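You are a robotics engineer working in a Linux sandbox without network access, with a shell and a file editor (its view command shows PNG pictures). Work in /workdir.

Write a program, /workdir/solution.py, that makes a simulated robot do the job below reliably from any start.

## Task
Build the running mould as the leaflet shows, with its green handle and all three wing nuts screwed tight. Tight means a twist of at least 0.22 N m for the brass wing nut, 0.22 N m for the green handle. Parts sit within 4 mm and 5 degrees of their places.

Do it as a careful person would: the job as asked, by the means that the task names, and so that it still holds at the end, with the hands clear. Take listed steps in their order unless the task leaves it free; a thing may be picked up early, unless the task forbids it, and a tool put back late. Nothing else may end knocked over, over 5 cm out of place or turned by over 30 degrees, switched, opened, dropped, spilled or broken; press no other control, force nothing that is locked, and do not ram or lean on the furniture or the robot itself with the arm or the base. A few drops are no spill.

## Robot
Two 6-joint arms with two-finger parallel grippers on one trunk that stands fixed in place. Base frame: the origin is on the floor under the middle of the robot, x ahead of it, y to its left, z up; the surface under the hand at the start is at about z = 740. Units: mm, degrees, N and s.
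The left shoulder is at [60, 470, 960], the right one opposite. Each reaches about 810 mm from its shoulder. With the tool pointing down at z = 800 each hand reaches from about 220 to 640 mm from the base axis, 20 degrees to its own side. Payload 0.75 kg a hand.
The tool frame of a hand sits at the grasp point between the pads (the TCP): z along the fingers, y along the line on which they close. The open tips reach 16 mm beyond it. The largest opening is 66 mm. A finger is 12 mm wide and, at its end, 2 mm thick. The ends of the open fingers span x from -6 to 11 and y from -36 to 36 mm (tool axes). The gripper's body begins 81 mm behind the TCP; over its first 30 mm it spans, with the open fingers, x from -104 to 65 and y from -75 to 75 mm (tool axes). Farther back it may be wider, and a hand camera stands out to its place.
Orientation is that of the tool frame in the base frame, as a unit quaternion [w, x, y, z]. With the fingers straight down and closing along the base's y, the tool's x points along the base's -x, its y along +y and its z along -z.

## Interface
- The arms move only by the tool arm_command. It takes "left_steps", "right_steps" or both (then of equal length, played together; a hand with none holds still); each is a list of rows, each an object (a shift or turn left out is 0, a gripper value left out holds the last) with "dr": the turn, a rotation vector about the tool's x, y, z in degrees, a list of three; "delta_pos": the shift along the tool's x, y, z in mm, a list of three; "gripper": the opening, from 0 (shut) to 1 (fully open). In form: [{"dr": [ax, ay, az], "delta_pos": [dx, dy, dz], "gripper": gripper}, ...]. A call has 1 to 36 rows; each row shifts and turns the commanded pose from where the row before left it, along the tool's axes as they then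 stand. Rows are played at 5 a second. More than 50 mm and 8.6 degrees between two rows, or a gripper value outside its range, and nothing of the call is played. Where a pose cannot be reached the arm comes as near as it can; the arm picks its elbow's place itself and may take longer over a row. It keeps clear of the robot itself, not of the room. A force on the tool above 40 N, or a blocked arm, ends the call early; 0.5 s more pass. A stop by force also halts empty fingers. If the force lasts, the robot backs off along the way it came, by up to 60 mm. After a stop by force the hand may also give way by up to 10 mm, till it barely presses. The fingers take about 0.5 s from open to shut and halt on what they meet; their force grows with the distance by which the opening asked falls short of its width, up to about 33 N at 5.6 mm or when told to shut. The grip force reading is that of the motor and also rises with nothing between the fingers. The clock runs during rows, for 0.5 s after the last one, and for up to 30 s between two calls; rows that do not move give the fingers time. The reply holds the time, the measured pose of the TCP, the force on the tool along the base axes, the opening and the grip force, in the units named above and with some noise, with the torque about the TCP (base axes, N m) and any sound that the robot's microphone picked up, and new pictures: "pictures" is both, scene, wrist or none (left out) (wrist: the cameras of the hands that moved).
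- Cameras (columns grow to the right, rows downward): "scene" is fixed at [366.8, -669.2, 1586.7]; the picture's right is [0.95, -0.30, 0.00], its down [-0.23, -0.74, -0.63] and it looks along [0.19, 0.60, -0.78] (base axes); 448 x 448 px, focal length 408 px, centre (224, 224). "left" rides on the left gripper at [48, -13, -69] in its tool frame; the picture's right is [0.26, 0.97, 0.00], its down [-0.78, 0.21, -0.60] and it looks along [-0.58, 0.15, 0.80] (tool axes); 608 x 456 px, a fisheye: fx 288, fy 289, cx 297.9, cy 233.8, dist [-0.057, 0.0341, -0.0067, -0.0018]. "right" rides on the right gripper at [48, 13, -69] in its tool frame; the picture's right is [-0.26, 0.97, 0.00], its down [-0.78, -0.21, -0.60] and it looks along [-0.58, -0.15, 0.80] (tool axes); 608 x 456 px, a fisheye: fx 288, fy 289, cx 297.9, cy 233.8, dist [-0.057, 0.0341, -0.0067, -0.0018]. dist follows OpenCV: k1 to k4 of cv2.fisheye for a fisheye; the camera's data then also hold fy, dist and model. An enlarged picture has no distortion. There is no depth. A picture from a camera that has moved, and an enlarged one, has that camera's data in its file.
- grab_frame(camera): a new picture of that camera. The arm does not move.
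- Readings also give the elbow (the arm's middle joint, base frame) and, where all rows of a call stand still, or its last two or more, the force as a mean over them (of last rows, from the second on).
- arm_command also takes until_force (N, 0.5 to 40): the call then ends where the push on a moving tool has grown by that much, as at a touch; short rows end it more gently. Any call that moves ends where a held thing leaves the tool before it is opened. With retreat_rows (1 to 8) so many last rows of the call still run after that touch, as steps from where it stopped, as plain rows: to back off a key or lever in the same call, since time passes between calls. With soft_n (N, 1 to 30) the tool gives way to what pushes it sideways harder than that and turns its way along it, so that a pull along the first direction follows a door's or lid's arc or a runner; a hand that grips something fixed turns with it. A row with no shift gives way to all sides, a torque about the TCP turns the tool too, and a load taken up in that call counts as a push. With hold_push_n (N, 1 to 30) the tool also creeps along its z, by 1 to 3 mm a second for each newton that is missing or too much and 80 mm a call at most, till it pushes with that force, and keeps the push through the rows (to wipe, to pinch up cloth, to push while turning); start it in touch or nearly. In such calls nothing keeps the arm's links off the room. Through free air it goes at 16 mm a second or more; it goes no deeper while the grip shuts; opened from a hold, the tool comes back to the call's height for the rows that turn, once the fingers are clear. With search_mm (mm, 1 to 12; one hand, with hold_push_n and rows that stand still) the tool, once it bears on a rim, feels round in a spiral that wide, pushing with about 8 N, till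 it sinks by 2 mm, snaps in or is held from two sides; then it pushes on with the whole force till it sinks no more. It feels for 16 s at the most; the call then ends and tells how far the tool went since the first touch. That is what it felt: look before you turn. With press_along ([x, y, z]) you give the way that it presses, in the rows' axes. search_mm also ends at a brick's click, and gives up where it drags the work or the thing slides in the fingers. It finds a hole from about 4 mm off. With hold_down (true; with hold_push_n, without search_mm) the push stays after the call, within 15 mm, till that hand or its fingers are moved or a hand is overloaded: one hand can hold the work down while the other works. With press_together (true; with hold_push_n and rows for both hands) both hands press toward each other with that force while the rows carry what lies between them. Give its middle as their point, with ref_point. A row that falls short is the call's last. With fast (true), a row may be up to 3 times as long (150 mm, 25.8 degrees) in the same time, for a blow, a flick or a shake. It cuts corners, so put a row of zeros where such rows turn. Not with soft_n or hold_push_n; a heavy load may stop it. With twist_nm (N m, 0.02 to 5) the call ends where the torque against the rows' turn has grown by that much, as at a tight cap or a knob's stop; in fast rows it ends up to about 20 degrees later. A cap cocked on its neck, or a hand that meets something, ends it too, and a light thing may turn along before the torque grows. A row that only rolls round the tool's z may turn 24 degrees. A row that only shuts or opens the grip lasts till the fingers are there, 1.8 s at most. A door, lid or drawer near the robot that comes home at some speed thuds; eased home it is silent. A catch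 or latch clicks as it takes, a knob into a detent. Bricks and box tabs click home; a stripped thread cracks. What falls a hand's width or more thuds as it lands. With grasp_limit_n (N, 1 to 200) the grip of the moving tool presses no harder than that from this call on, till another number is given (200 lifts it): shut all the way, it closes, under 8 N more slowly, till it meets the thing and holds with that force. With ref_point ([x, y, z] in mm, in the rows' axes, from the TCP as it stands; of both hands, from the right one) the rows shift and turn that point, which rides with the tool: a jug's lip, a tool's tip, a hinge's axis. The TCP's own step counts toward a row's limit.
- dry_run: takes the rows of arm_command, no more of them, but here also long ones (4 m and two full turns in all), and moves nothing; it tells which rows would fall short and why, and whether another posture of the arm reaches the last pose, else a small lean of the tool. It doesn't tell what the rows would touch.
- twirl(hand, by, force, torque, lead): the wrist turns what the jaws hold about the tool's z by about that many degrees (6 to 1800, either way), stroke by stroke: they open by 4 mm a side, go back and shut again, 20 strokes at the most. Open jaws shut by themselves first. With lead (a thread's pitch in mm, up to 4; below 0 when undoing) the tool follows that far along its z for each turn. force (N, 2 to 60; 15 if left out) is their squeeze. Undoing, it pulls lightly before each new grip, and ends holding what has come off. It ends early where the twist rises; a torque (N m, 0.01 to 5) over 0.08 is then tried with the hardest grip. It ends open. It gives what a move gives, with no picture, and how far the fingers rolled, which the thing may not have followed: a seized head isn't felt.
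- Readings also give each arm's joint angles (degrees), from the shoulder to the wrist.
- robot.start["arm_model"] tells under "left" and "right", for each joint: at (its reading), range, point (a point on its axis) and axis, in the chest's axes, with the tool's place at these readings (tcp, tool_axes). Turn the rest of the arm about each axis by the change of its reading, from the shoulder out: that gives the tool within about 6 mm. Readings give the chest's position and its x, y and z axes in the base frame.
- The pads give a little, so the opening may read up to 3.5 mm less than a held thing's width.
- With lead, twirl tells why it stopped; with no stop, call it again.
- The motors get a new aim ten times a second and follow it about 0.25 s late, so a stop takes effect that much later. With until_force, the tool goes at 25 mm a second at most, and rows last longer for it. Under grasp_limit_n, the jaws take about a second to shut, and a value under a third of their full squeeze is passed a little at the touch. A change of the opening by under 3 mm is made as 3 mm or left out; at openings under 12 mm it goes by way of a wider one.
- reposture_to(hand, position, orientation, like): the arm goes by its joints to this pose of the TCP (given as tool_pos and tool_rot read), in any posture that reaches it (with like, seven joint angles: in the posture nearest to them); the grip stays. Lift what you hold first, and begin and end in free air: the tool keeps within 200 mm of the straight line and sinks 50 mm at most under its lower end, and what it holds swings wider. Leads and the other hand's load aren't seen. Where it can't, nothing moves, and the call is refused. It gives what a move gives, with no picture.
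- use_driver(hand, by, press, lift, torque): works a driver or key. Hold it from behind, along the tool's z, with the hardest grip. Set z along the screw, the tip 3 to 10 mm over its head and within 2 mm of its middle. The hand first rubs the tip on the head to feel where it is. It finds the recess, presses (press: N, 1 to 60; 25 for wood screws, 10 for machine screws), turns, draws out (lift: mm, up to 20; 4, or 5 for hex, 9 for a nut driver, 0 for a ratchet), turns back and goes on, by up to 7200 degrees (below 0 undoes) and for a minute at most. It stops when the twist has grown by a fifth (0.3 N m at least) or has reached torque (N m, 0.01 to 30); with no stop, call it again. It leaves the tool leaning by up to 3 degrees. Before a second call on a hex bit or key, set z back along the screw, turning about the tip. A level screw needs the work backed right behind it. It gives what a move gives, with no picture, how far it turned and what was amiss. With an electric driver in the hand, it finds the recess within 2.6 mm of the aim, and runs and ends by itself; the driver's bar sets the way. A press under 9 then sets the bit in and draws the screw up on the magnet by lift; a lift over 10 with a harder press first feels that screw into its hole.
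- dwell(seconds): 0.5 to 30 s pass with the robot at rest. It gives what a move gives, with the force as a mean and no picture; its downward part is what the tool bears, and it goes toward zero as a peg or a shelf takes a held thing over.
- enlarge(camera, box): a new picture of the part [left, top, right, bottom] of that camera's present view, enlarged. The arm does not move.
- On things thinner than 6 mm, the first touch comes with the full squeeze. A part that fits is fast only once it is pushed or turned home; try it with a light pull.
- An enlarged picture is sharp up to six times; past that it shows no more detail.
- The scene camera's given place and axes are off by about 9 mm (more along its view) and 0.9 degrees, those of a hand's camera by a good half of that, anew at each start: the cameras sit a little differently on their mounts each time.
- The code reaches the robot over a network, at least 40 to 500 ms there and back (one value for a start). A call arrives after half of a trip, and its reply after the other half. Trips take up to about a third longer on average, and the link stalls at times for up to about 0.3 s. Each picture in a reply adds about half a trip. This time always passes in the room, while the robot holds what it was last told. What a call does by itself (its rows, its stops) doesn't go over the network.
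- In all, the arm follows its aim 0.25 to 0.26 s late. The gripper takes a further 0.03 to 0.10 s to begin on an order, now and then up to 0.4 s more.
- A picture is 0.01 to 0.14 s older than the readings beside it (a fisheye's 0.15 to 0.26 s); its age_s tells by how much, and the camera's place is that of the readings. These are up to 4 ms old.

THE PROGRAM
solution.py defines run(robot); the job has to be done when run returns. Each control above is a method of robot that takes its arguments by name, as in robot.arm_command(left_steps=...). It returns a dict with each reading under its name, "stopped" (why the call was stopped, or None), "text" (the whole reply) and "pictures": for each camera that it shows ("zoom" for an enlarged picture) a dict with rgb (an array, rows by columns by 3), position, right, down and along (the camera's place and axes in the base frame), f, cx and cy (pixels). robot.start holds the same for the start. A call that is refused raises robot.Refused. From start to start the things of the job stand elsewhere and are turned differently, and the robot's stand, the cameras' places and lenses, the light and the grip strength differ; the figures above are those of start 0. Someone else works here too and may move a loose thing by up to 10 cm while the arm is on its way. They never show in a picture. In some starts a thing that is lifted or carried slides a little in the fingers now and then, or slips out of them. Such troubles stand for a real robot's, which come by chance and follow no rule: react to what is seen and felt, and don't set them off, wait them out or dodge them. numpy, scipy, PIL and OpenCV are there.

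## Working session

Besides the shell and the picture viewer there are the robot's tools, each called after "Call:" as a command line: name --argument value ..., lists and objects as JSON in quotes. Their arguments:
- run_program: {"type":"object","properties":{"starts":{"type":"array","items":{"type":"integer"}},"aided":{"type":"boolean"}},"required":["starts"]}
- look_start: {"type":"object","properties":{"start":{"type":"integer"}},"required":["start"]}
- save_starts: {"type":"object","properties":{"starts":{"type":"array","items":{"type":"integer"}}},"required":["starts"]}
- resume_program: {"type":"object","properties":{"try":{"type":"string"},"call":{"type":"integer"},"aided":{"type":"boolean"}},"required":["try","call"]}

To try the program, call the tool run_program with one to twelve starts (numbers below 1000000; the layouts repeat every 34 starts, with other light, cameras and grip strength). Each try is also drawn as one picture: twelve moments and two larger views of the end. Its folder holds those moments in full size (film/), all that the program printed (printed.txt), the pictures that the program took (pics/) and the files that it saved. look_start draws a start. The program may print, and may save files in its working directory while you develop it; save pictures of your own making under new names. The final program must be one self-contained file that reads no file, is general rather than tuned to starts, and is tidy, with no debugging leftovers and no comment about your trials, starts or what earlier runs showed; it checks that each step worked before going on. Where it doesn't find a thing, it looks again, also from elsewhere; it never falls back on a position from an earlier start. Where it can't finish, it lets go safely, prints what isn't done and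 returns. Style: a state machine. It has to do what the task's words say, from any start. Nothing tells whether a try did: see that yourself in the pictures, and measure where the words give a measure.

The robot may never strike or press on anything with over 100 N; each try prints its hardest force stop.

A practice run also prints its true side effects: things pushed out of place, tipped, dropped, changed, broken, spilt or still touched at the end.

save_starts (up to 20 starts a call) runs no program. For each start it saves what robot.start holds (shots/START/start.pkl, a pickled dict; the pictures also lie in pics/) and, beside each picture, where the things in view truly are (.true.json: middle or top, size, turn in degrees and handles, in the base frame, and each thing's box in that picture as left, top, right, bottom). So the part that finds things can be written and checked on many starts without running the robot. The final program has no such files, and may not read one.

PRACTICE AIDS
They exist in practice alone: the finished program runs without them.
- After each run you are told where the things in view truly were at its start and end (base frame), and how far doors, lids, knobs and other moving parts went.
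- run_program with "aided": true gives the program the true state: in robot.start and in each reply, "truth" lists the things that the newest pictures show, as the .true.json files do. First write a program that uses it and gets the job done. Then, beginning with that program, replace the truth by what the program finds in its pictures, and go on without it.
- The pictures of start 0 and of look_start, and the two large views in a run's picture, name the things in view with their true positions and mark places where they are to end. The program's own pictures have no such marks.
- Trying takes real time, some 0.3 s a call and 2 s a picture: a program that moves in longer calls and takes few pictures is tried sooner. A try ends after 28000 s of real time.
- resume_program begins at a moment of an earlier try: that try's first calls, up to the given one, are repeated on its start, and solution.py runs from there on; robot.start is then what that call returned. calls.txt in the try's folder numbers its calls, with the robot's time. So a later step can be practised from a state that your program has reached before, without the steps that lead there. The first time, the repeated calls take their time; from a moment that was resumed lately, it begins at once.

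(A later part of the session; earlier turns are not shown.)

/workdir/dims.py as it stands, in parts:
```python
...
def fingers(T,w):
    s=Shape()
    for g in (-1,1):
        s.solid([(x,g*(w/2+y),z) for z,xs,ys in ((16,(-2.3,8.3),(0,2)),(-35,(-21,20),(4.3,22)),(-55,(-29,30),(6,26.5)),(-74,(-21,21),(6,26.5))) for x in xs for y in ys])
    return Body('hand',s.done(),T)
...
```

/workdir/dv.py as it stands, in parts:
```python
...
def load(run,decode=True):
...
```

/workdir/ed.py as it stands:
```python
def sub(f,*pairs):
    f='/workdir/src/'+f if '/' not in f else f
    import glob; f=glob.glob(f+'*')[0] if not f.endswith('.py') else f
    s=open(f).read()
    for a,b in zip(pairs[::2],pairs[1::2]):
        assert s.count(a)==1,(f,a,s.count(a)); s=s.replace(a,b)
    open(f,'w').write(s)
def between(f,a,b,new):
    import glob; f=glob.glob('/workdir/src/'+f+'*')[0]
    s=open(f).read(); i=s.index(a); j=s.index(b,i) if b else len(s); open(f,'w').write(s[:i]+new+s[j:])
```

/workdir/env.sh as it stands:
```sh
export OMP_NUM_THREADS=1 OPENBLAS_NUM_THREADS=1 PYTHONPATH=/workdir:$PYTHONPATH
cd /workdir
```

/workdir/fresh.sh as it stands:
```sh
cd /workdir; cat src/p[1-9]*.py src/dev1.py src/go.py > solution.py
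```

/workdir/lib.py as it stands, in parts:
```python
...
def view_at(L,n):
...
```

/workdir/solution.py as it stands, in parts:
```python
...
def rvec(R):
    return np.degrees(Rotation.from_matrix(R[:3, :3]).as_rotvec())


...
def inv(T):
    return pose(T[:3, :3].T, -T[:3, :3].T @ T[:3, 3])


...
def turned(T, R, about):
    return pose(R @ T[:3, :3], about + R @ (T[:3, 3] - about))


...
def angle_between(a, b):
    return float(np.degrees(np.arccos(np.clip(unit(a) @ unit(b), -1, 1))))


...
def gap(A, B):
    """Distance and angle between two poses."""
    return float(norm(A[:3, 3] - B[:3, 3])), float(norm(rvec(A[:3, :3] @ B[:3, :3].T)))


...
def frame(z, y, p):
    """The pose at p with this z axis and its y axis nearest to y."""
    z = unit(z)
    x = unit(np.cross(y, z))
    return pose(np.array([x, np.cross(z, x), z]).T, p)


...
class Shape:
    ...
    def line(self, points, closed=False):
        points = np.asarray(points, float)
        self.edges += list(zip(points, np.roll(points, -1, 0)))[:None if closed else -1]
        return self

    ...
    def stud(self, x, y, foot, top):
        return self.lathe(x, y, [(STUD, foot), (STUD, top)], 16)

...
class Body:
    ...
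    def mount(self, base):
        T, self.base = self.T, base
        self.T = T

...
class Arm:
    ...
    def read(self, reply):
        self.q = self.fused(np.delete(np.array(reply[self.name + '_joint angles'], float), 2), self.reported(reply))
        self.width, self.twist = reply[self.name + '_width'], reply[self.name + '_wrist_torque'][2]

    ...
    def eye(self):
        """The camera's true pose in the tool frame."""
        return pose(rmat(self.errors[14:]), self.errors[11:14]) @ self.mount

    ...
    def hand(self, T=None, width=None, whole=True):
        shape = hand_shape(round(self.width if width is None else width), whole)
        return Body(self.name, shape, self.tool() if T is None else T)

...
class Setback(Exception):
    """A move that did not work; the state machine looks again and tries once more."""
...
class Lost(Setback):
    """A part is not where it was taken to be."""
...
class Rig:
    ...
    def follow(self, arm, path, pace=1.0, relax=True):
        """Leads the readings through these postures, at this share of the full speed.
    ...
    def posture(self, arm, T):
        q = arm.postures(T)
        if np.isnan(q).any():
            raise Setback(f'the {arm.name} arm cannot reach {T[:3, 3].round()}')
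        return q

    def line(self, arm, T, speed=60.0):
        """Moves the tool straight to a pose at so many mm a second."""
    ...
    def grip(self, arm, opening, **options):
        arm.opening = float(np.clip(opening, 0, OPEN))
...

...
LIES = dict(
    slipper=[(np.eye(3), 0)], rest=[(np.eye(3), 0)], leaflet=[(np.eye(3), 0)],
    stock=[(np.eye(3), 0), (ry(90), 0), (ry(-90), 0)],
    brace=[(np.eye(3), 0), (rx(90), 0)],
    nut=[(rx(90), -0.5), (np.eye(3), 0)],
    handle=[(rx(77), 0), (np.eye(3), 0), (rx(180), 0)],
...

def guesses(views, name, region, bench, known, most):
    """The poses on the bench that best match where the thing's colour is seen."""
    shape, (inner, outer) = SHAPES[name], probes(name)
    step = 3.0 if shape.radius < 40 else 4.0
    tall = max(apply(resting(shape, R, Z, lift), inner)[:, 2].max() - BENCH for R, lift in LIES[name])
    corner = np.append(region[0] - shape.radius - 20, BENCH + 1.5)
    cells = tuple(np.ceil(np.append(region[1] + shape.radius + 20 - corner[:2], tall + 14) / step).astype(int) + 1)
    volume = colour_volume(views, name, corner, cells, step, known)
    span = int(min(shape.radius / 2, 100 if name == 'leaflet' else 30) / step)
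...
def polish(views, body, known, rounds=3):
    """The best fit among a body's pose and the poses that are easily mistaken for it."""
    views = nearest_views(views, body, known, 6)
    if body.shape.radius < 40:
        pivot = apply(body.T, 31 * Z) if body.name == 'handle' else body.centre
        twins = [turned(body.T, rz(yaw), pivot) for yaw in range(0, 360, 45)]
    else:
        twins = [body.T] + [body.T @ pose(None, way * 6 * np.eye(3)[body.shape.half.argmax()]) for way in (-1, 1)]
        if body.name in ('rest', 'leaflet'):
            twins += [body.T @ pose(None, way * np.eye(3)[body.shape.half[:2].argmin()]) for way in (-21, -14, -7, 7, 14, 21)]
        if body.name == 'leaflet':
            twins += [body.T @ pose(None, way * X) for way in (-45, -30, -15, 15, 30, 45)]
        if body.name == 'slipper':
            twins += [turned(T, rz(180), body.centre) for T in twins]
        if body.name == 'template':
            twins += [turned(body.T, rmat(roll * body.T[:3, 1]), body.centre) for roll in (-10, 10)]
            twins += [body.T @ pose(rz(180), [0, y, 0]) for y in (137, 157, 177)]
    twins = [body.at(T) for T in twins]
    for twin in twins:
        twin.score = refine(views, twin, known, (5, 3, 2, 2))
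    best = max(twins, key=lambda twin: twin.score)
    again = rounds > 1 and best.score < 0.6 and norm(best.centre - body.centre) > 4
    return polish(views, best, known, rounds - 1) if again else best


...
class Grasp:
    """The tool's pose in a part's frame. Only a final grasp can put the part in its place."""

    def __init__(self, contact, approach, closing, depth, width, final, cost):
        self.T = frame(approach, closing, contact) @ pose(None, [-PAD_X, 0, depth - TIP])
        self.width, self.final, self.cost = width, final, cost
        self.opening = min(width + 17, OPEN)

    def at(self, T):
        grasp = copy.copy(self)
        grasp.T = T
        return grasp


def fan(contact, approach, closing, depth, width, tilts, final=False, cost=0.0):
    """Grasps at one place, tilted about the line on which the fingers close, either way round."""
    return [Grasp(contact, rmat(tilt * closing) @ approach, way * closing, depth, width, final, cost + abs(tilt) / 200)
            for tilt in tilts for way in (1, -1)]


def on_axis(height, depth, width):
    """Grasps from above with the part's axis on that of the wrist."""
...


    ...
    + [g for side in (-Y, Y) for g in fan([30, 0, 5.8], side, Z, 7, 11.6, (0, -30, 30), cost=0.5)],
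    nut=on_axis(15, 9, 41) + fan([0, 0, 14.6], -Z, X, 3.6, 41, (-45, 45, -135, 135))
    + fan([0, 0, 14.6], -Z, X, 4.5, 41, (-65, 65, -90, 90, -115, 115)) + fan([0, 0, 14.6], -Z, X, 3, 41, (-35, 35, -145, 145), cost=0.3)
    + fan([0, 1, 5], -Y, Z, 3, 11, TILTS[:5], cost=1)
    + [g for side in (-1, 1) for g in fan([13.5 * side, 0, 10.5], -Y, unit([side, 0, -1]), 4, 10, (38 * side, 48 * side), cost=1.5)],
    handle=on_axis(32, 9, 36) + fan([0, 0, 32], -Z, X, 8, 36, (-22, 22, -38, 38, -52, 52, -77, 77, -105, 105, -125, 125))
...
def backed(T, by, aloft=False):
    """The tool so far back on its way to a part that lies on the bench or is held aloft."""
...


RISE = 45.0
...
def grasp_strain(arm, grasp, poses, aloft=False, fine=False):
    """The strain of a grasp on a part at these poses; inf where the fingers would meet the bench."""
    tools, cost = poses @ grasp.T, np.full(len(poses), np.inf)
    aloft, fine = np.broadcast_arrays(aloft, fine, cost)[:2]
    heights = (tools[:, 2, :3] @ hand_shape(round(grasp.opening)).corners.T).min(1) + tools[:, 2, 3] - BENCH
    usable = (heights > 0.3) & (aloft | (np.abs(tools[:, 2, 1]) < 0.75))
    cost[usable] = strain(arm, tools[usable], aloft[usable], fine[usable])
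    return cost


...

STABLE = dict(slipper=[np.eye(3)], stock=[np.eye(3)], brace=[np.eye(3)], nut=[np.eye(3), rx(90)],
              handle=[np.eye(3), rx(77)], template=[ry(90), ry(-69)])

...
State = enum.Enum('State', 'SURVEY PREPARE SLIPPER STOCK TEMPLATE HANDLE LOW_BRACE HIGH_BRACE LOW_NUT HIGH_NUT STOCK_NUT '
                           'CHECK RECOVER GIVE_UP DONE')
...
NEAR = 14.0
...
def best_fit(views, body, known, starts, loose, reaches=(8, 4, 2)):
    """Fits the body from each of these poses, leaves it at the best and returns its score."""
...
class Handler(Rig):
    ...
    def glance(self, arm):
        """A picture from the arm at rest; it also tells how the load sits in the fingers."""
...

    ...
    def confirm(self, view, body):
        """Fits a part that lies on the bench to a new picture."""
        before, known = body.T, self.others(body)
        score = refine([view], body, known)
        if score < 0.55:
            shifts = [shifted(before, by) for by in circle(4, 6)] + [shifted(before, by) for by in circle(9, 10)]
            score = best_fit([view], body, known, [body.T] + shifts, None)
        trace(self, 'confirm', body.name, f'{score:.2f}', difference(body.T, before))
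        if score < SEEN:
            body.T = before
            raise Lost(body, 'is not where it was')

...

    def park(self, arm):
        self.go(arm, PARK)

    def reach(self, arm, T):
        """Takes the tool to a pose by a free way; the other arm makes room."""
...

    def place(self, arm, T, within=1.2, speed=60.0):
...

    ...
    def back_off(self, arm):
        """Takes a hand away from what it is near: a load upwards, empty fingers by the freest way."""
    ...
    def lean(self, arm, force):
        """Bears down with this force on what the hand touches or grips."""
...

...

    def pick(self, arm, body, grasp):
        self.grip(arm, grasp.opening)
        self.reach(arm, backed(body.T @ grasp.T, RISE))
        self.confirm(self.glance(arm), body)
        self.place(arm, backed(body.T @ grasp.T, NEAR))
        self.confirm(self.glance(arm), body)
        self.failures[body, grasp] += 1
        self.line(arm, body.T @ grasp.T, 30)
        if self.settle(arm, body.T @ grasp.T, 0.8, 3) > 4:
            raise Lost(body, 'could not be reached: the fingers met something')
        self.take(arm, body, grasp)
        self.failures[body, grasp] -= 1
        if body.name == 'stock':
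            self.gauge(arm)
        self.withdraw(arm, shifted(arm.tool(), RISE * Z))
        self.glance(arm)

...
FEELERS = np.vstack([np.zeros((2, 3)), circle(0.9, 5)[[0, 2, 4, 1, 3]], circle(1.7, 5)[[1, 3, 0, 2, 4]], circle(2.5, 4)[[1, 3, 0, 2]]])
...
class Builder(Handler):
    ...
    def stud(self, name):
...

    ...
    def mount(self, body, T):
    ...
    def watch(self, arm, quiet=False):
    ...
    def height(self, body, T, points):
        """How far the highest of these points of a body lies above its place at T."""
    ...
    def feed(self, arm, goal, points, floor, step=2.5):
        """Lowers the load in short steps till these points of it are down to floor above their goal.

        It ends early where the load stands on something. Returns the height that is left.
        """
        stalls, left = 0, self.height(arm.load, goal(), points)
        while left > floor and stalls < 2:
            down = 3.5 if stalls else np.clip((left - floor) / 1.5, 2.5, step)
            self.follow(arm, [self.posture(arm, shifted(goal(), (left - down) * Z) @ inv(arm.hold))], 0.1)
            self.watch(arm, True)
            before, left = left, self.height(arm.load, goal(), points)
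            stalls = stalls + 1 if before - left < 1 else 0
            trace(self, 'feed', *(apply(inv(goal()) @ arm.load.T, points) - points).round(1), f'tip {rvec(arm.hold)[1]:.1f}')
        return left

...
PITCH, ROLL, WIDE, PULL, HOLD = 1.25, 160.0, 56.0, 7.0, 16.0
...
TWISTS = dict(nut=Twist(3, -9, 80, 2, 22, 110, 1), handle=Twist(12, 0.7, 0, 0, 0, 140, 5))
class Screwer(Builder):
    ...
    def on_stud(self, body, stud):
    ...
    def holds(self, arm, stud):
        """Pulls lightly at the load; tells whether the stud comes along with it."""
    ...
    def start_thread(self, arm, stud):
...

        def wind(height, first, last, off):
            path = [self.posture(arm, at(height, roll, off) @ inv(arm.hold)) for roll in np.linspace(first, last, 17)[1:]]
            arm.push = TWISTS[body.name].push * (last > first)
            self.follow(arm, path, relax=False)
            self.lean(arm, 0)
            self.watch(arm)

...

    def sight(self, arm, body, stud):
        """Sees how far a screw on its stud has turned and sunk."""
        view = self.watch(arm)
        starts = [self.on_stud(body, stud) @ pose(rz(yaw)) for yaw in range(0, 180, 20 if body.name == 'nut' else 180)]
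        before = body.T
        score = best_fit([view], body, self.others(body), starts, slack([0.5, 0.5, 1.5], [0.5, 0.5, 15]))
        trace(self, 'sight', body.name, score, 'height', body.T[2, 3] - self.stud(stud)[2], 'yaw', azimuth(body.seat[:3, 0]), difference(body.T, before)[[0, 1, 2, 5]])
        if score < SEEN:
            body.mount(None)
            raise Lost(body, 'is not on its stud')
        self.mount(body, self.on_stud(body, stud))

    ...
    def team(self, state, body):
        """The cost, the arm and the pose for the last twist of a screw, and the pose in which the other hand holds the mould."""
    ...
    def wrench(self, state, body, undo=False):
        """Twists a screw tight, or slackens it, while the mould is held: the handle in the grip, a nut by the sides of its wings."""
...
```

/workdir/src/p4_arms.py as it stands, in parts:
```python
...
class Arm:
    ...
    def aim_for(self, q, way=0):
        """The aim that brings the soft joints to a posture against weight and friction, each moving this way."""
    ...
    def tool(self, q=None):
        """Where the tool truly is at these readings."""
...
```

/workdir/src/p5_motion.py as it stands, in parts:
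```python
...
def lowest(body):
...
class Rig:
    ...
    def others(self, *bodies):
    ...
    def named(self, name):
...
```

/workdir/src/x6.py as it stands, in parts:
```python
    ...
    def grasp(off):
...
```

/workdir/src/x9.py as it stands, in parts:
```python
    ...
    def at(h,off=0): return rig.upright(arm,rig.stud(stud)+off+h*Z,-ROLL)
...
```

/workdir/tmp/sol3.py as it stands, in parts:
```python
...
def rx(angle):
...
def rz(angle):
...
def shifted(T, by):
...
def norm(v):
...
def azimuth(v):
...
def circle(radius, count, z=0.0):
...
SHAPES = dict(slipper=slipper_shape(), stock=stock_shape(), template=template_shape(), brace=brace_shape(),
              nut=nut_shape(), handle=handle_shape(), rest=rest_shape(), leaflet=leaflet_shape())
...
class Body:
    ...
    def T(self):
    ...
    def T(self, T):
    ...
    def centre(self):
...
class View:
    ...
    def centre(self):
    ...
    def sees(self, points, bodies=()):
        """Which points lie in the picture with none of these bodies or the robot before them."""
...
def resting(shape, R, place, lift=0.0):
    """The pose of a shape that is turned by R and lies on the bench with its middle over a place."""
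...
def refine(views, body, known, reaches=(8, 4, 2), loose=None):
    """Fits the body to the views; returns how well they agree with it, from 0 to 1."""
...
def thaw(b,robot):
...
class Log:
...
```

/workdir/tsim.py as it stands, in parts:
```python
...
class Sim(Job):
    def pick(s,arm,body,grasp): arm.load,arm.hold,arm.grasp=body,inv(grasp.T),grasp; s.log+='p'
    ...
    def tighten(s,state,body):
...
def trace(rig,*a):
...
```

```bash
. /workdir/env.sh; cd /workdir; cat t_h3.py; cat lib.py | head -60; cat tsim.py; cat tall.sh
```

```text
import sys
from lib import *
L=dv.load(sys.argv[1],False)
for r in sys.argv[2:]:
  a,b=map(int,r.split('-'))
  for d in L:
    if a<=d['_n']<=b:
        t={x['name']:x for x in d.get('truth') or []}
        g=lambda k:(*t[k]['centre'],t[k]['yaw'],t[k].get('tilt')) if k in t else None
        st=[k[0]+str(len(v)) for k,v in d['_kw'].items() if 'steps' in k]
        if d['_name']!='grab_frame': print(d['_n'],*st,'L',d.get('left_tool_pos'),d.get('left_force'),'R',d.get('right_force'),d.get('right_wrist_torque'),d.get('right_joint angles',[0])[-1],g('mould slipper'),(d.get('stopped') or '')[:60])
import sys,pickle,glob,json,time
sys.path.insert(0,'/workdir')
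import dv
for f in sorted(glob.glob('/workdir/src/p[1-9]*.py')): exec(compile(open(f).read(),f,'exec'))
def draw(v,bodies,col=(255,255,0),k=2,hide=None):
    im=cv2.resize(dv.bright(v.rgb),None,fx=k,fy=k,interpolation=cv2.INTER_CUBIC)
    for b in bodies:
        i,sh,e=edge_points(v,b,hide or bodies,5/k)
        for u in (v.project(apply(b.T,e[:,0]+sh[:,None]*(e[:,1]-e[:,0])))+0.5)*k-0.5: cv2.circle(im,tuple((u*8).round().astype(int)),4,col,-1,cv2.LINE_AA,3)
    return im
def survey_of(run):
    L=dv.load(run); arms={h:Arm(h,L[0]) for h in('left','right')}; E,VT=pickle.load(open(f'/workdir/runs/{run}/cal.pkl','rb'))
    for a,e in zip(arms.values(),E): a.errors=e
    V=[]
    for d,(h,q,T) in zip([d for d in L if d['_name']=='grab_frame'],VT):
        a=arms[h]; v=View(d['pictures'][h],T,[a.hand(T@inv(a.eye()),66,False)]); v.arm,v.q,v.width=a,q,66; V.append(v)
    return list(arms.values()),V,L
NAMES={'mould slipper':'slipper','mould stock':'stock','zinc template':'template','red brace':'brace','green handle':'handle','brass wing nut':'nut','template rest':'rest','leaflet':'leaflet'}
def truth_of(L):
    out=[]
    for d in L:
        for t in d.get('truth') or []:
            if not any(t['name']==o['name'] and norm(np.subtract(t['centre'],o['centre']))<8 for o in out): out.append(t)
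    return out
RUNS=sorted(r.split('/')[-1] for r in glob.glob('/workdir/runs/009_*')+glob.glob('/workdir/runs/010_*')+glob.glob('/workdir/runs/017_*')+glob.glob('/workdir/runs/018_*'))
RUNS.sort(key=lambda r:int(r.split('start')[1]))
exec(open('/workdir/src/dev1.py').read())
def state_at(L,n):
    """the rig as it was before call n"""
    return thaw([d for d in L if d['_n']==n][0]['_before'],None)
def view_at(L,n):
    d=[d for d in L if d['_n']==n][0]; rig=thaw(d['_before'],None); h=d['_kw']['camera']; arm=[a for a in rig.arms if a.name==h][0]
    if 'left_tool_pos' in d: arm.read(d)
    if d['_name']=='grab_frame':
        p=d['pictures'][h]; q=arm.q; v=View(p,arm.camera(q),[arm.hand(arm.tool(q),whole=False),rig.other(arm).hand()])
    else:
        p=d['pictures']['zoom']; q=arm.q; v=View(p,arm.camera(q)@inv(arm.chain(q)[2]@arm.mount)@picture_pose(p),[arm.hand(arm.tool(q),whole=False),rig.other(arm).hand()])
    v.arm,v.q,v.width=arm,q,arm.width
    return v,rig
def rig_of(run):
    import os
    f=f'/workdir/tmp/rig_{run}.pkl'
    if not os.path.exists(f):
        A,V,L=survey_of(run); rig=Builder.__new__(Builder); rig.robot=Log.__new__(Log); rig.arms=A; rig.random=np.random.default_rng(0)
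        rig.bodies=[Body(n,SHAPES[n],T) for n,T in pickle.load(open(f'/workdir/tmp/det_{run}.pkl','rb'))]
        rig.bench=bench_outline(V); rig.reserved=[]
        for a in A: a.read(L[70]); a.told(a.aim_for(a.q)); a.adrift=True
        open(f,'wb').write(freeze(rig))
    rig=thaw(open(f,'rb').read(),Log.__new__(Log)); rig.failures=collections.Counter()
    return rig
"""kinematic dry run of the planning on the surveyed layouts"""
from lib import *
class Sim(Job):
    def pick(s,arm,body,grasp): arm.load,arm.hold,arm.grasp=body,inv(grasp.T),grasp; s.log+='p'
    def put(s,arm,T): arm.load.T=T; arm.load=None; s.log+='d'
    def hand_over(s,giver,T,taker,grasp): b=giver.load; b.T=T; giver.load=None; taker.load,taker.hold,taker.grasp=b,inv(grasp.T),grasp; s.log+='H'
    def bring(s,body,goals,costs=0.0,ghosts=(),aside=False):
        P=Plan(s,body,goals,costs,ghosts,aside)
        if not P.steps: s.slide(body); P=Plan(s,body,goals,costs,ghosts,aside)
        s.log+=f' {body.name[:2]}{"~" if aside else ""}{P.total:.0f}'
        if V: print(body.name,aside,round(P.total,1),show(P.steps))
        if not P.steps: raise Stuck(body)
        step=P.steps[-1]; s.log+=''.join('p-dH'[x.kind] for x in P.steps[:-1]).replace('dp','d').replace('HH','H')[1:]
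        step.arm.load,step.arm.hold,step.arm.grasp=body,inv(step.grasp.T),step.grasp
        return step
    def put(s,arm,T): arm.load.T=T; arm.load=None
    def lower(s,arm,state,way): b=arm.load; arm.load=None; s.mount(b,s.seats(state)[way]); s.log+=arm.name[0]
    def start_thread(s,arm,stud): b=arm.load; arm.load=None; s.mount(b,pose(rz(s.random.uniform(0,360)),s.stud(stud)-7*Z)); s.log+=arm.name[0]
    def slide(s,body):
        w=best_slide(s,body)
        if not w: raise Stuck(body)
        c=picking_cost(s,body,s.others(body)); body.T=shifted(body.T,w[2]); s.log+=f' SLIDE-{body.name[:2]}({c:.1f}>{picking_cost(s,body,s.others(body)):.1f},{norm(w[2]):.0f})'
    def run_down(s,*a): pass
    def tighten(s,state,body):
        c,arm,T,prop=s.team(state,body); s.log+=f'[{c:.1f}]'; return True
V='-v' in sys.argv
def trace(rig,*a):
    if a[0]=='site?': rig.log+=f'<{a[1][0]:.0f},{a[1][1]:.0f},{a[2]:.0f}:{a[3]:.0f}+{a[4]:.0f}>'
for run in RUNS:
    n=int(run.split('start')[1])
    if not eval(sys.argv[1]): continue
    t=time.time(); rig=rig_of(run); rig.__class__=Sim; rig.__dict__.update(site=None,trouble=None,parts={},finished={State.SURVEY},setbacks=collections.Counter(),log='')
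    for a in rig.arms: a.push=0.0
    try:
        rig.prepare(); rig.set_slipper(); rig.log+=' |'
        for st,p in PLACES.items():
            if p.stud: (rig.screw_on if p.part in SCREWS else rig.put_on)(st)
    except Setback as e:
        rig.log+=f' !!! {e}'
        if p.part=='nut':
            b=rig.part(st); P=Plan(rig,b,rig.seats(st)); print(st,b.T[:3,3],b.T[2,2],rig.seats(st)[0,:3,3])
            for k in (0,1): print(k,[f'{P.cost[k,P.kind==kind].min():.1f}' for kind in range(4)],len(P.checked), [round(float(tightness(rig.arms[k],T@GRASPS['nut'][0].T,58,rig.others(b))),1) for T in rig.seats(st)])
    print(n,f'{time.time()-t:.0f}s',rig.site[:2,3].round(),round(azimuth(rig.site[:3,0])),rig.log,flush=True)
. /workdir/env.sh
(timeout 1500 python tsim.py "n%2==0 and ${1:-True}" > tmp/s1 2>&1 & timeout 1500 python tsim.py "n%2==1 and ${1:-True}" > tmp/s2 2>&1; wait); cat tmp/s1 tmp/s2 | sort -n
```

```bash
. /workdir/env.sh; cd /workdir; cat > t_j.py <<'E'
from lib import *
run=sys.argv[1]; a,b=map(int,sys.argv[2].split('-')); side=int(sys.argv[3])
L=dv.load(run,False); prev=None
for i,d in enumerate(L[:-1]):
    if a<=d['_n']<=b and d['_name']=='arm_command' and L[i+1].get('_before'):
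        rig=thaw(L[i+1]['_before'],Log.__new__(Log)); arm=rig.arms[side]; rows=d['_kw'].get(arm.name+'_steps')
        if not rows or len(rows)<2: continue
        print(d['_n'],len(rows),'q',arm.q,'dq',arm.q-prev if prev is not None else '', 'aim-rest',arm.aim-arm.aim_for(arm.q),'p',arm.tool()[:3,3],'F',d[arm.name+'_force'])
        prev=arm.q
E
timeout 300 python t_j.py 041_start3 1380-1402 1; sed -n 1,30p dv.py
```

```text
1381 36 q [  45.05   35.64   53.4     1.     90.58 -120.48] dq  aim-rest [ -4.25   9.21  -0.53   0.02  -8.31 -40.58] p [427.52 -92.25 972.96] F [2.5, 3.3, -0.4]
1382 16 q [  41.09   44.71   52.82    1.02   82.62 -160.6 ] dq [ -3.96   9.07  -0.58   0.02  -7.95 -40.12] aim-rest [-0.3   0.21  0.03  0.06 -0.39 -0.47] p [ 471.85 -101.64  890.81] F [-5.6, -5.0, -2.1]
1385 9 q [  40.84   45.47   55.71    1.03   79.02 -161.01] dq [-0.25  0.76  2.89  0.01 -3.6  -0.41] aim-rest [ 0.06 -0.    0.08 -0.08 -0.46  0.05] p [ 472.67 -104.16  868.58] F [-2.0, -1.7, -2.0]
1386 4 q [  40.86   45.45   55.96    0.94   78.68 -160.89] dq [ 0.02 -0.02  0.25 -0.09 -0.34  0.12] aim-rest [ 0.04 -0.   -0.13  0.01 -0.16 -0.07] p [ 472.82 -104.19  867.49] F [-2.6, -1.9, -0.8]
1387 4 q [  40.85   45.43   55.9     1.     78.42 -160.96] dq [-0.01 -0.02 -0.06  0.06 -0.26 -0.07] aim-rest [ 0.05  0.02 -0.07 -0.05  0.11 -0.  ] p [ 473.65 -103.27  868.02] F [4.3, 4.0, 0.8]
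1390 7 q [  40.97   46.17   54.77    0.81   79.5  -160.77] dq [ 0.12  0.74 -1.13 -0.19  1.08  0.19] aim-rest [-0.02  0.13 -0.01  0.04  0.07 -0.13] p [ 473.42 -102.83  866.68] F [3.6, 2.3, 0.3]
1393 4 q [  40.95   46.33   54.78    0.88   79.87 -161.06] dq [-0.02  0.15  0.01  0.07  0.37 -0.28] aim-rest [ 0.    0.18 -0.15 -0.08 -0.27  0.18] p [ 472.21 -103.87  865.15] F [-5.9, -5.8, -1.5]
1396 4 q [  40.92   46.35   55.04    0.81   79.51 -160.86] dq [-0.03  0.02  0.25 -0.07 -0.36  0.2 ] aim-rest [ 0.03  0.13 -0.08  0.04 -0.39 -0.05] p [ 472.66 -104.24  863.67] F [-5.8, -5.2, -1.4]
1399 17 q [  42.13   41.     66.18   -2.16   65.11 -158.76] dq [  1.22  -5.35  11.15  -2.97 -14.39   2.1 ] aim-rest [ 0.09 -0.16  0.09  0.04  0.32 -0.04] p [475.62 -98.21 859.87] F [4.8, 5.0, -0.2]
1402 3 q [  42.16   40.97   66.28   -2.17   65.03 -158.74] dq [ 0.02 -0.02  0.1  -0.01 -0.09  0.01] aim-rest [-0.01 -2.07 -3.14  0.13  5.2  -0.33] p [475.38 -98.15 859.62] F [1.5, 2.3, 0.0]
import sys,pickle,glob,cv2,numpy as np
sys.path.insert(0,'/workdir/src')
np.set_printoptions(precision=2,suppress=True,linewidth=170)
def load(run,decode=True):
    out=[]
    with open(f'/workdir/runs/{run}/log.pkl','rb') as f:
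        while True:
            try: n,name,kw,d=pickle.load(f)
            except EOFError: break
            if decode:
                for p in d.get('pictures',{}).values(): p['rgb']=cv2.imdecode(p['rgb'],1)
            d['_name']=name; d['_kw']=kw; d['_n']=n; out.append(d)
    return out
def save(path,ims,cols=3,scale=1.0,labels=None):
    ims=[cv2.resize(i,None,fx=scale,fy=scale,interpolation=cv2.INTER_AREA if scale<1 else cv2.INTER_CUBIC) for i in ims]
    ims=[i if i.ndim==3 else np.dstack([i]*3) for i in ims]
    h=max(i.shape[0] for i in ims); w=max(i.shape[1] for i in ims); rows=-(-len(ims)//cols)
    M=np.zeros((h*rows,w*min(cols,len(ims)),3),np.uint8)
    for k,i in enumerate(ims):
        y,x=k//cols*h,k%cols*w; M[y:y+i.shape[0],x:x+i.shape[1]]=i
        if labels: cv2.putText(M,str(labels[k]),(x+3,y+14),0,0.45,(255,255,0),1)
    cv2.imwrite(path,M[...,::-1])
def bright(im,g=0.7): return (255*(im/255.)**g).astype(np.uint8)
from kin0 import *
def pin(p,P):
    c=(P-p['position'])@np.array([p['right'],p['down'],p['along']]).T
    return np.stack([p['f']*c[...,0]/c[...,2]+p['cx'],p['f']*c[...,1]/c[...,2]+p['cy']],-1)
def rect(p,T,o,a,b,ra,rb,s=5,proj=None,step=10):
    A,B=np.meshgrid(np.arange(ra[0],ra[1],1/s),np.arange(rb[1],rb[0],-1/s))
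    P=np.array(o)+A[...,None]*np.array(a)+B[...,None]*np.array(b); P=P@T[:3,:3].T+T[:3,3]
```

```bash
. /workdir/env.sh; cd /workdir; cat ed.py; cat > t_roll.py <<'E'
from lib import *
sh=SHAPES['nut']; H=ConvexHull(sh.corners); com=np.array([0,0,7.5])
seen=set()
for s,e in zip(H.simplices,H.equations):
    P=sh.corners[s]; p=com-(e[:3]@com+e[3])*e[:3]
    w=np.linalg.lstsq(np.vstack([P.T,np.ones(3)]),np.r_[p,1],rcond=None)[0]
    if (w>-0.15).all() and e[1]<-0.5: print('normal',e[:3],'h',-(e[:3]@com+e[3]),'w',w,'roll',np.degrees(np.arctan2(e[0],-e[1])).round(1),'pitch',np.degrees(np.arcsin(e[2])).round(1))
for run,rng in (('041_start3',[(680,695),(1073,1088),(1094,1112),(1192,1228),(1309,1322)]),):
    L=dv.load(run)
    for d in L:
        if d['_name']=='grab_frame' and any(a<=d['_n']<=b for a,b in rng):
            v,rig=view_at(L,d['_n'])
            if v.arm.load: continue
            b=min([b for b in rig.named('nut') if not b.base],key=lambda b:norm(b.centre-v.centre))
            if norm(b.centre-v.centre)>200 or abs(b.T[2,2])>0.5: continue
            yaw=azimuth(b.T[:3,2])+90; out=[]
            for roll in (0,-18,18):
                best=None
                for by in [0,*circle(3,4)]:
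                    t=b.at(shifted(resting(sh,rz(yaw)@rx(90)@rz(roll),b.centre,-0.5),by)); s=refine([v],t,rig.others(b))
                    if best is None or s>best[0]: best=(s,t)
                s,t=best; out.append(f'{s:.2f} r{np.degrees(np.arcsin(t.T[2,0])):.0f} p{np.degrees(np.arcsin(t.T[2,2])):.0f} l{lowest(t):.1f}')
            tr=[(x['centre'],x.get('tilt')) for x in d.get('truth') or [] if 'nut' in x['name'] and norm(np.subtract(x['centre'],b.centre))<25]
            print(d['_n'],' | '.join(out),tr)
E
timeout 500 python t_roll.py
```

```text
def sub(f,*pairs):
    f='/workdir/src/'+f if '/' not in f else f
    import glob; f=glob.glob(f+'*')[0] if not f.endswith('.py') else f
    s=open(f).read()
    for a,b in zip(pairs[::2],pairs[1::2]):
        assert s.count(a)==1,(f,a,s.count(a)); s=s.replace(a,b)
    open(f,'w').write(s)
def between(f,a,b,new):
    import glob; f=glob.glob('/workdir/src/'+f+'*')[0]
    s=open(f).read(); i=s.index(a); j=s.index(b,i) if b else len(s); open(f,'w').write(s[:i]+new+s[j:])
normal [-0.18 -0.97  0.15] h 6.656339930198928 w [0.07 0.79 0.14] roll -10.5 pitch 8.6
normal [-0.   -0.9   0.44] h 6.636460825151043 w [0.06 0.06 0.87] roll -0.0 pitch 25.9
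normal [ 0.18 -0.97  0.15] h 6.656339930198928 w [0.07 0.79 0.14] roll 10.5 pitch 8.6
1078 0.61 r-0 p0 l-0.4 | 0.54 r-18 p1 l-0.4 | 0.67 r17 p1 l-0.4 [([499.0, -563.0, 747.0], 90)]
1081 0.54 r2 p-2 l-0.2 | 0.45 r-18 p-1 l-0.6 | 0.66 r17 p-1 l-0.5 [([499.0, -563.0, 747.0], 90)]
1098 0.51 r-0 p-1 l-0.2 | 0.46 r-18 p-2 l-0.4 | 0.61 r18 p-2 l-0.7 [([498.0, -564.0, 747.0], 90)]
1102 0.50 r9 p1 l-1.0 | 0.27 r-16 p0 l-0.8 | 0.74 r17 p0 l-0.9 [([498.0, -564.0, 747.0], 90)]
1106 0.31 r-1 p-0 l-1.0 | 0.26 r-18 p-0 l-1.1 | 0.74 r16 p0 l-0.7 [([498.0, -564.0, 747.0], 90)]
1196 0.57 r-4 p-2 l0.1 | 0.61 r-17 p-2 l-0.8 | 0.40 r11 p-1 l0.1 [([510.0, -575.0, 746.0], 121)]
1201 0.46 r-4 p-8 l0.7 | 0.49 r-18 p-8 l-1.4 | 0.38 r17 p-9 l-1.0 [([510.0, -575.0, 746.0], 121)]
1217 0.43 r2 p-4 l0.2 | 0.44 r-18 p-3 l-0.4 | 0.65 r17 p-1 l-0.5 [([540.0, -563.0, 747.0], 90)]
1221 0.67 r13 p2 l-1.3 | 0.27 r-18 p0 l-1.2 | 0.78 r17 p1 l-1.1 [([540.0, -563.0, 747.0], 90)]
1224 0.34 r2 p1 l-1.2 | 0.22 r-16 p1 l-0.9 | 0.75 r16 p0 l-0.9 [([540.0, -563.0, 747.0], 90)]
1313 0.57 r-0 p-1 l-0.2 | 0.53 r-17 p-1 l-0.3 | 0.68 r17 p-1 l-0.6 [([540.0, -563.0, 747.0], 90)]
1316 0.51 r1 p-1 l-0.2 | 0.42 r-16 p-4 l-0.1 | 0.62 r17 p-1 l-0.7 [([540.0, -563.0, 747.0], 90)]
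```

```bash
. /workdir/env.sh; cd /workdir; cat > t_roll2.py <<'E'
from lib import *
import os
sh=SHAPES['nut']
for run in sys.argv[1:]:
    L=dv.load(run); last={}
    for d in L:
        if d['_name']=='grab_frame' and d['_n']>70 and d.get('_before'):
            try: v,rig=view_at(L,d['_n'])
            except Exception as e: continue
            for k,b in enumerate(rig.named('nut')):
                if b.base or v.arm.load is b or norm(b.centre-v.centre)>190 or abs(b.T[2,2])>0.5 or not v.sees(b.centre[None]+8*Z,rig.others(b))[0]: continue
                key=(k,*np.round(b.centre[:2]/25))
                if last.get(key,0)>=2: continue
                last[key]=last.get(key,0)+1
                yaw=azimuth(b.T[:3,2])+90; out=[]
                for roll in (0,-18,18):
                    best=None
                    for by in [0,*circle(3,3)]:
                        t=b.at(shifted(resting(sh,rz(yaw)@rx(90)@rz(roll),b.centre,-0.5),by)); s=refine([v],t,rig.others(b))
                        if best is None or s>best[0]: best=(s,t)
                    s,t=best; out.append(f'{s:.2f} r{np.degrees(np.arcsin(t.T[2,0])):3.0f} p{np.degrees(np.arcsin(t.T[2,2])):2.0f} l{lowest(t):4.1f}')
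                tr=[(x['centre'],x.get('tilt')) for x in d.get('truth') or [] if 'nut' in x['name'] and norm(np.subtract(x['centre'],b.centre))<25]
                print(run,d['_n'],k,round(norm(b.centre-v.centre)),' | '.join(out),tr,flush=True)
E
ls runs | grep -E "^0(1[2-3]|2[6-9]|3[0-8])" | tr '\n' ' '; (timeout 500 python t_roll2.py 038_start0 038_start3 036_start0 > tmp/r1 2>&1 & timeout 500 python t_roll2.py 038_start8 038_start17 > tmp/r2 2>&1; wait); cat tmp/r1 tmp/r2 | cut -c1-170
```

```text
012_start13 013_start13 026_start0 027_start0 028_start0 029_start0 030_start0 031_start0 032_start0 033_start0 034_start0 035_start0 036_start0 036_start17 036_start3 036_start8 037_start0 038_start0 038_start17 038_start3 038_start8 038_start0 76 2 118 0.79 r -0 p 1 l-1.1 | 0.42 r-15 p 0 l-0.6 | 0.44 r 18 p 0 l-1.1 [([362.0, 53.0, 748.0], 90)]
038_start0 80 2 102 0.69 r  0 p 0 l-0.9 | 0.33 r-18 p 1 l-0.8 | 0.32 r 19 p 0 l-1.0 [([362.0, 53.0, 748.0], 90)]
038_start3 122 0 159 0.76 r  1 p-0 l-1.0 | 0.46 r-15 p-4 l 0.1 | 0.49 r 17 p-2 l-0.5 [([442.0, -301.0, 748.0], 90)]
038_start3 122 2 132 0.72 r -1 p-0 l-1.0 | 0.51 r-14 p-1 l-0.3 | 0.51 r 13 p-2 l-0.0 [([461.0, -242.0, 748.0], 90)]
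038_start3 126 2 110 0.79 r -1 p 0 l-0.8 | 0.47 r-16 p-1 l-0.6 | 0.46 r 10 p-4 l-0.2 [([461.0, -242.0, 748.0], 90)]
038_start3 133 0 157 0.76 r  1 p 0 l-1.1 | 0.47 r-14 p-4 l 0.2 | 0.48 r 17 p-1 l-0.5 [([442.0, -301.0, 748.0], 90)]
038_start3 142 2 131 0.61 r  8 p-1 l-0.6 | 0.36 r-16 p-2 l-0.3 | 0.76 r 17 p-0 l-0.9 [([499.0, -563.0, 747.0], 90)]
038_start3 158 2 184 0.57 r -0 p 1 l-0.6 | 0.46 r-18 p 2 l-0.6 | 0.72 r 17 p 1 l-0.4 [([499.0, -563.0, 747.0], 90)]
038_start3 353 1 113 0.82 r  0 p-0 l-0.4 | 0.53 r-14 p-2 l 0.2 | 0.59 r 19 p-0 l-0.8 [([363.0, -382.0, 748.0], 90)]
038_start3 356 1 85 0.85 r -0 p-0 l-0.2 | 0.44 r-18 p-1 l-0.4 | 0.51 r 16 p-1 l-0.2 [([363.0, -382.0, 748.0], 90)]
036_start0 76 0 118 0.80 r  0 p 0 l-1.4 | 0.41 r-15 p 0 l-0.8 | 0.44 r 16 p 0 l-0.9 [([362.0, 53.0, 748.0], 90)]
036_start0 82 0 102 0.69 r  0 p 0 l-0.8 | 0.34 r-17 p 0 l-0.6 | 0.31 r 20 p 1 l-1.1 [([362.0, 53.0, 748.0], 90)]
038_start8 119 0 182 0.70 r -0 p 2 l-0.9 | 0.49 r-17 p 2 l-0.6 | 0.49 r 18 p 2 l-0.8 [([448.0, -368.0, 748.0], 90)]
038_start8 125 0 182 0.72 r -0 p 2 l-0.8 | 0.56 r-19 p 1 l-0.7 | 0.52 r 18 p 2 l-0.7 [([448.0, -368.0, 748.0], 90)]
038_start8 133 1 185 0.67 r -1 p-0 l-0.8 | 0.43 r-18 p-2 l-0.8 | 0.45 r 16 p 3 l-1.1 [([380.0, -174.0, 748.0], 90)]
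038_start8 157 1 117 0.66 r -0 p-2 l-0.2 | 0.43 r-17 p-1 l-0.5 | 0.37 r 17 p-2 l-0.5 [([380.0, -174.0, 748.0], 90)]
038_start17 103 1 143 0.76 r  0 p-0 l-0.5 | 0.39 r-19 p-1 l-0.9 | 0.38 r 15 p-2 l-0.1 [([477.0, -384.0, 748.0], 90)]
038_start17 106 1 130 0.70 r  0 p-1 l-0.2 | 0.41 r-19 p 1 l-1.2 | 0.33 r 19 p-2 l-0.9 [([477.0, -384.0, 748.0], 90)]
038_start17 323 0 190 0.74 r  0 p 1 l-0.9 | 0.60 r-16 p 2 l-0.7 | 0.55 r 16 p 1 l-0.5 [([428.0, -114.0, 748.0], 90)]
038_start17 326 0 187 0.74 r -0 p 1 l-0.8 | 0.59 r-16 p 2 l-0.6 | 0.56 r 16 p 1 l-0.5 [([428.0, -114.0, 748.0], 90)]
```

```bash
. /workdir/env.sh; cd /workdir; python - <<'E'
import json,glob,collections
c=collections.Counter()
for n in range(34):
    fs=sorted(glob.glob(f'shots/{n}/pics/*scene.true.json'))
    if not fs: continue
    t=json.load(open(fs[0])); t=t if isinstance(t,list) else t.get('things',t)
    r=[(x.get('tilt'),x['centre'][2],x.get('size')) for x in t if 'nut' in x['name']]
    if n<8: print(n,r)
    for x in r: c[(x[0],x[1])]+=1
print(c)
E
```

```text
0 [(90, 748.0, [41.0, 15.0, 19.0]), (90, 748.0, [41.0, 15.0, 19.0]), (90, 748.0, [41.0, 15.0, 19.0])]
1 [(90, 748.0, [41.0, 15.0, 19.0]), (90, 748.0, [41.0, 15.0, 19.0]), (90, 748.0, [41.0, 15.0, 19.0])]
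2 [(90, 748.0, [41.0, 15.0, 19.0]), (90, 748.0, [41.0, 15.0, 19.0]), (90, 748.0, [41.0, 15.0, 19.0])]
3 [(90, 748.0, [41.0, 15.0, 19.0]), (90, 748.0, [41.0, 15.0, 19.0]), (90, 748.0, [41.0, 15.0, 19.0])]
4 [(90, 748.0, [41.0, 15.0, 19.0]), (90, 748.0, [41.0, 15.0, 19.0]), (90, 748.0, [41.0, 15.0, 19.0])]
5 [(90, 748.0, [41.0, 15.0, 19.0]), (90, 748.0, [41.0, 15.0, 19.0]), (90, 748.0, [41.0, 15.0, 19.0])]
6 [(90, 748.0, [41.0, 15.0, 19.0]), (90, 748.0, [41.0, 15.0, 19.0]), (90, 748.0, [41.0, 15.0, 19.0])]
7 [(90, 748.0, [41.0, 15.0, 19.0]), (90, 748.0, [41.0, 15.0, 19.0]), (90, 748.0, [41.0, 15.0, 19.0])]
Counter({(90, 748.0): 102})
```

```bash
. /workdir/env.sh; cd /workdir; python - <<'E'
from ed import *
sub('p6',"nut=[(rx(90), -0.5), (np.eye(3), 0)],","nut=[(rx(90) @ rz(roll), -0.7) for roll in (0, -17, 17)] + [(rx(119), -0.3), (np.eye(3), 0)],",
"""def guesses(views,""",'''def rolled(body):
    """The poses into which a nut on its side may have rolled or tipped."""
    if body.name != 'nut' or body.T[2, 2] > 0.7:
        return []
    return [resting(body.shape, rz(azimuth(body.T[:3, 2]) + 90) @ R, body.centre, lift) for R, lift in LIES['nut'][:-1]]


def guesses(views,''',
"twins = [turned(body.T, rz(yaw), pivot) for yaw in range(0, 360, 45)]","twins = [turned(body.T, rz(yaw), pivot) for yaw in range(0, 360, 45)] + rolled(body)")
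sub('p7','''    """The tool's pose in a part's frame. Only a final grasp can put the part in its place."""

    def __init__(self, contact, approach, closing, depth, width, final, cost):''','''    """The tool's pose in a part's frame. Only a final grasp can put the part in its place.

    On the bench, the line on which the fingers close may rise by the slant at the most.
    """

    def __init__(self, contact, approach, closing, depth, width, final, cost, slant=0.75):''',
"self.width, self.final, self.cost = width, final, cost","self.width, self.final, self.cost, self.slant = width, final, cost, slant",
"tilts, final=False, cost=0.0):","tilts, final=False, cost=0.0, slant=0.75):",
"final, cost + abs(tilt) / 200)","final, cost + abs(tilt) / 200, slant)",
"""    nut=on_axis(15, 9, 41) + fan([0, 0, 14.6], -Z, X, 3.6, 41, (-45, 45, -135, 135))
    + fan([0, 0, 14.6], -Z, X, 4.5, 41, (-65, 65, -90, 90, -115, 115)) + fan([0, 0, 14.6], -Z, X, 3, 41, (-35, 35, -145, 145), cost=0.3)
""","""    nut=on_axis(15, 9, 41)
    + [g for depth, tilts, cost in ((3.6, (45, 135), 0), (4.5, (65, 90, 115), 0), (3, (35, 145), 0.3))
       for g in fan([0, 0, 14.6], -Z, X, depth, 41, np.outer(tilts, (-1, 1)).ravel(), cost=cost, slant=0.15)]
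""",
"(np.abs(tools[:, 2, 1]) < 0.75))","(np.abs(tools[:, 2, 1]) < grasp.slant))",
"nut=[np.eye(3), rx(90)],\n              handle","nut=[np.eye(3)],\n              handle")
sub('p8',"""        score = refine([view], body, known)
        if score < 0.55:""","""        score = best_fit([view], body, known, [before] + rolled(body), None)
        if score < 0.55:""",
"""    def park(self, arm):
""","""    def park(self, arm):
        self.back_off(arm)
""",
"""    def pick(self, arm, body, grasp):
        self.grip(arm, grasp.opening)
        self.reach(arm, backed(body.T @ grasp.T, RISE))
        self.confirm(self.glance(arm), body)
        self.place(arm, backed(body.T @ grasp.T, NEAR))
        self.confirm(self.glance(arm), body)
""",'''    def pick(self, arm, body, grasp):
        """Lifts a part, unless a close look shows that it does not lie right for this grasp."""
        self.grip(arm, grasp.opening)
        for back, move in ((RISE, self.reach), (NEAR, self.place)):
            move(arm, backed(body.T @ grasp.T, back))
            self.confirm(self.glance(arm), body)
            if abs((body.T @ grasp.T)[2, 1]) > grasp.slant + 0.05 or lowest(arm.hand(body.T @ grasp.T, grasp.opening)) < -2:
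                return self.back_off(arm)
''')
sub('p9_',"""        It ends early where the load stands on something. Returns the height that is left.
        \"\"\"
        stalls, left = 0, self.height(arm.load, goal(), points)
        while left > floor and stalls < 2:""","""        It ends early where the load stands on something or tips in the fingers. Returns the height that is left.
        \"\"\"
        stalls, left, hold = 0, self.height(arm.load, goal(), points), arm.hold
        while left > floor and stalls < 2 and gap(hold, arm.hold)[1] < TIPPED:""",
"f'tip {rvec(arm.hold)[1]:.1f}')","f'tip {gap(hold, arm.hold)[1]:.1f}')",
"RIDGE = ","TIPPED = 4.0\nRIDGE = ")
between('p9_',"        def wind(height, first, last, off):","    def sight(",'''        def winding(height, first, last, off):
            return [self.posture(arm, at(height, roll, off) @ inv(arm.hold)) for roll in np.linspace(first, last, 17)[1:]]

        def takes(rest, path):
            try:
                arm.push = TWISTS[body.name].push
                self.follow(arm, path, relax=False)
                self.lean(arm, 0)
                self.watch(arm)
                trace(self, 'thread', rest, self.height(body, at(0, ROLL), foot), arm.q[5], arm.width)
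                return self.height(body, at(0, ROLL), foot) < min(rest - 0.7, -2.1) or self.holds(arm, stud)
            except Setback as setback:
                if arm.side * arm.q[5] < 60 - ROLL or not arm.load:
                    raise
                arm.load = None
                raise Lost(body, f'was left on its stud: {setback}') from setback

        self.reach(arm, at(25, -ROLL) @ inv(arm.hold))
        self.watch(arm)
        for off in FEELERS[:8]:
            if angle_between(arm.hold[:3, 2], -Z) > TIPPED:
                raise Setback(f'the {body.name} has tipped in the fingers')
            self.place(arm, at(5, -ROLL, off) @ inv(arm.hold), 1.0, 30)
            self.watch(arm)
            rest = self.feed(arm, lambda: at(0, -ROLL, off), foot, -4)
            if rest < 0.1 and norm((body.T[:3, 3] - self.stud(stud))[:2]) < 2:
                if takes(rest, winding(rest - 3.5, -ROLL, ROLL, off)):
                    self.grip(arm, WIDE)
                    arm.load = None
                    return self.mount(body, self.on_stud(body, stud))
                self.follow(arm, winding(1, ROLL, -ROLL, off))
            self.line(arm, shifted(arm.tool(), (7 - rest) * Z), 20)
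            self.watch(arm)
        raise Setback(f'the thread of the {body.name} does not take')

''')
sub('/workdir/tsim.py',"""    def tighten(s,state,body):
        c,arm,T,prop=s.team(state,body); s.log+=f'[{c:.1f}]'; return True""","""    def wrench(s,state,body,undo=False):
        c,arm,T,prop=s.team(state,body); s.log+=f'[{c:.1f}]'; return True
    def clamp(s,h): s.wrench(State.HANDLE,h)""")
E
bash fresh.sh; python -c "
import ast;ast.parse(open('solution.py').read())"; time bash tall.sh "n in (3,9,4,13,21,25)" | cut -c1-330
```

```text
3 61s [340. -80.] -100  sl4 SLIDE-br(inf>0.0,160) nu~6 | st5l te5Hr ha5ddr[0.9] br2r br2r nu11Hl[0.1] nu2r[0.1] nu5ddr[0.4]
4 85s [ 340. -120.] -100  br~5 nu~14H sl4 nu~5 SLIDE-nu(inf>0.5,160) | st7ddr te8Hr ha5ddr[1.2] br4r br2r nu3l[0.9] nu2r[0.1] nu5ddr[0.1]
9 92s [380.  80.] -80  sl4 nu~13H | st2l te9Hr ha10ddddl[0.7] br10Hl br4r nu2l[0.1] nu5ddr[0.5] nu14Hl[3.3]
13 121s [300.  60.] -80  sl3 SLIDE-te(inf>0.0,50) | st2l te8ddHr ha7ddr[1.0] br8Hl br2r nu11Hl[0.1] nu5ddr[0.1] nu10ddddl[0.1]
21 119s [320. -80.] -110  br~5 SLIDE-sl(inf>1.5,50) sl5 ha~5 | st4l te6Hr ha2r[0.8] br2r br2r nu7ddr[0.1] SLIDE-nu(1.8>0.6,50) nu14Hddr[0.1] nu5ddr[0.1]
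25 33s [360. -40.] -30  sl5 | st3l te2l ha9ddddr[1.8] br2r br2r nu11Hl[0.2] nu5ddr[0.2] nu13Hl[0.3]
real	7m7.055s
user	8m28.923s
sys	0m0.927s
```

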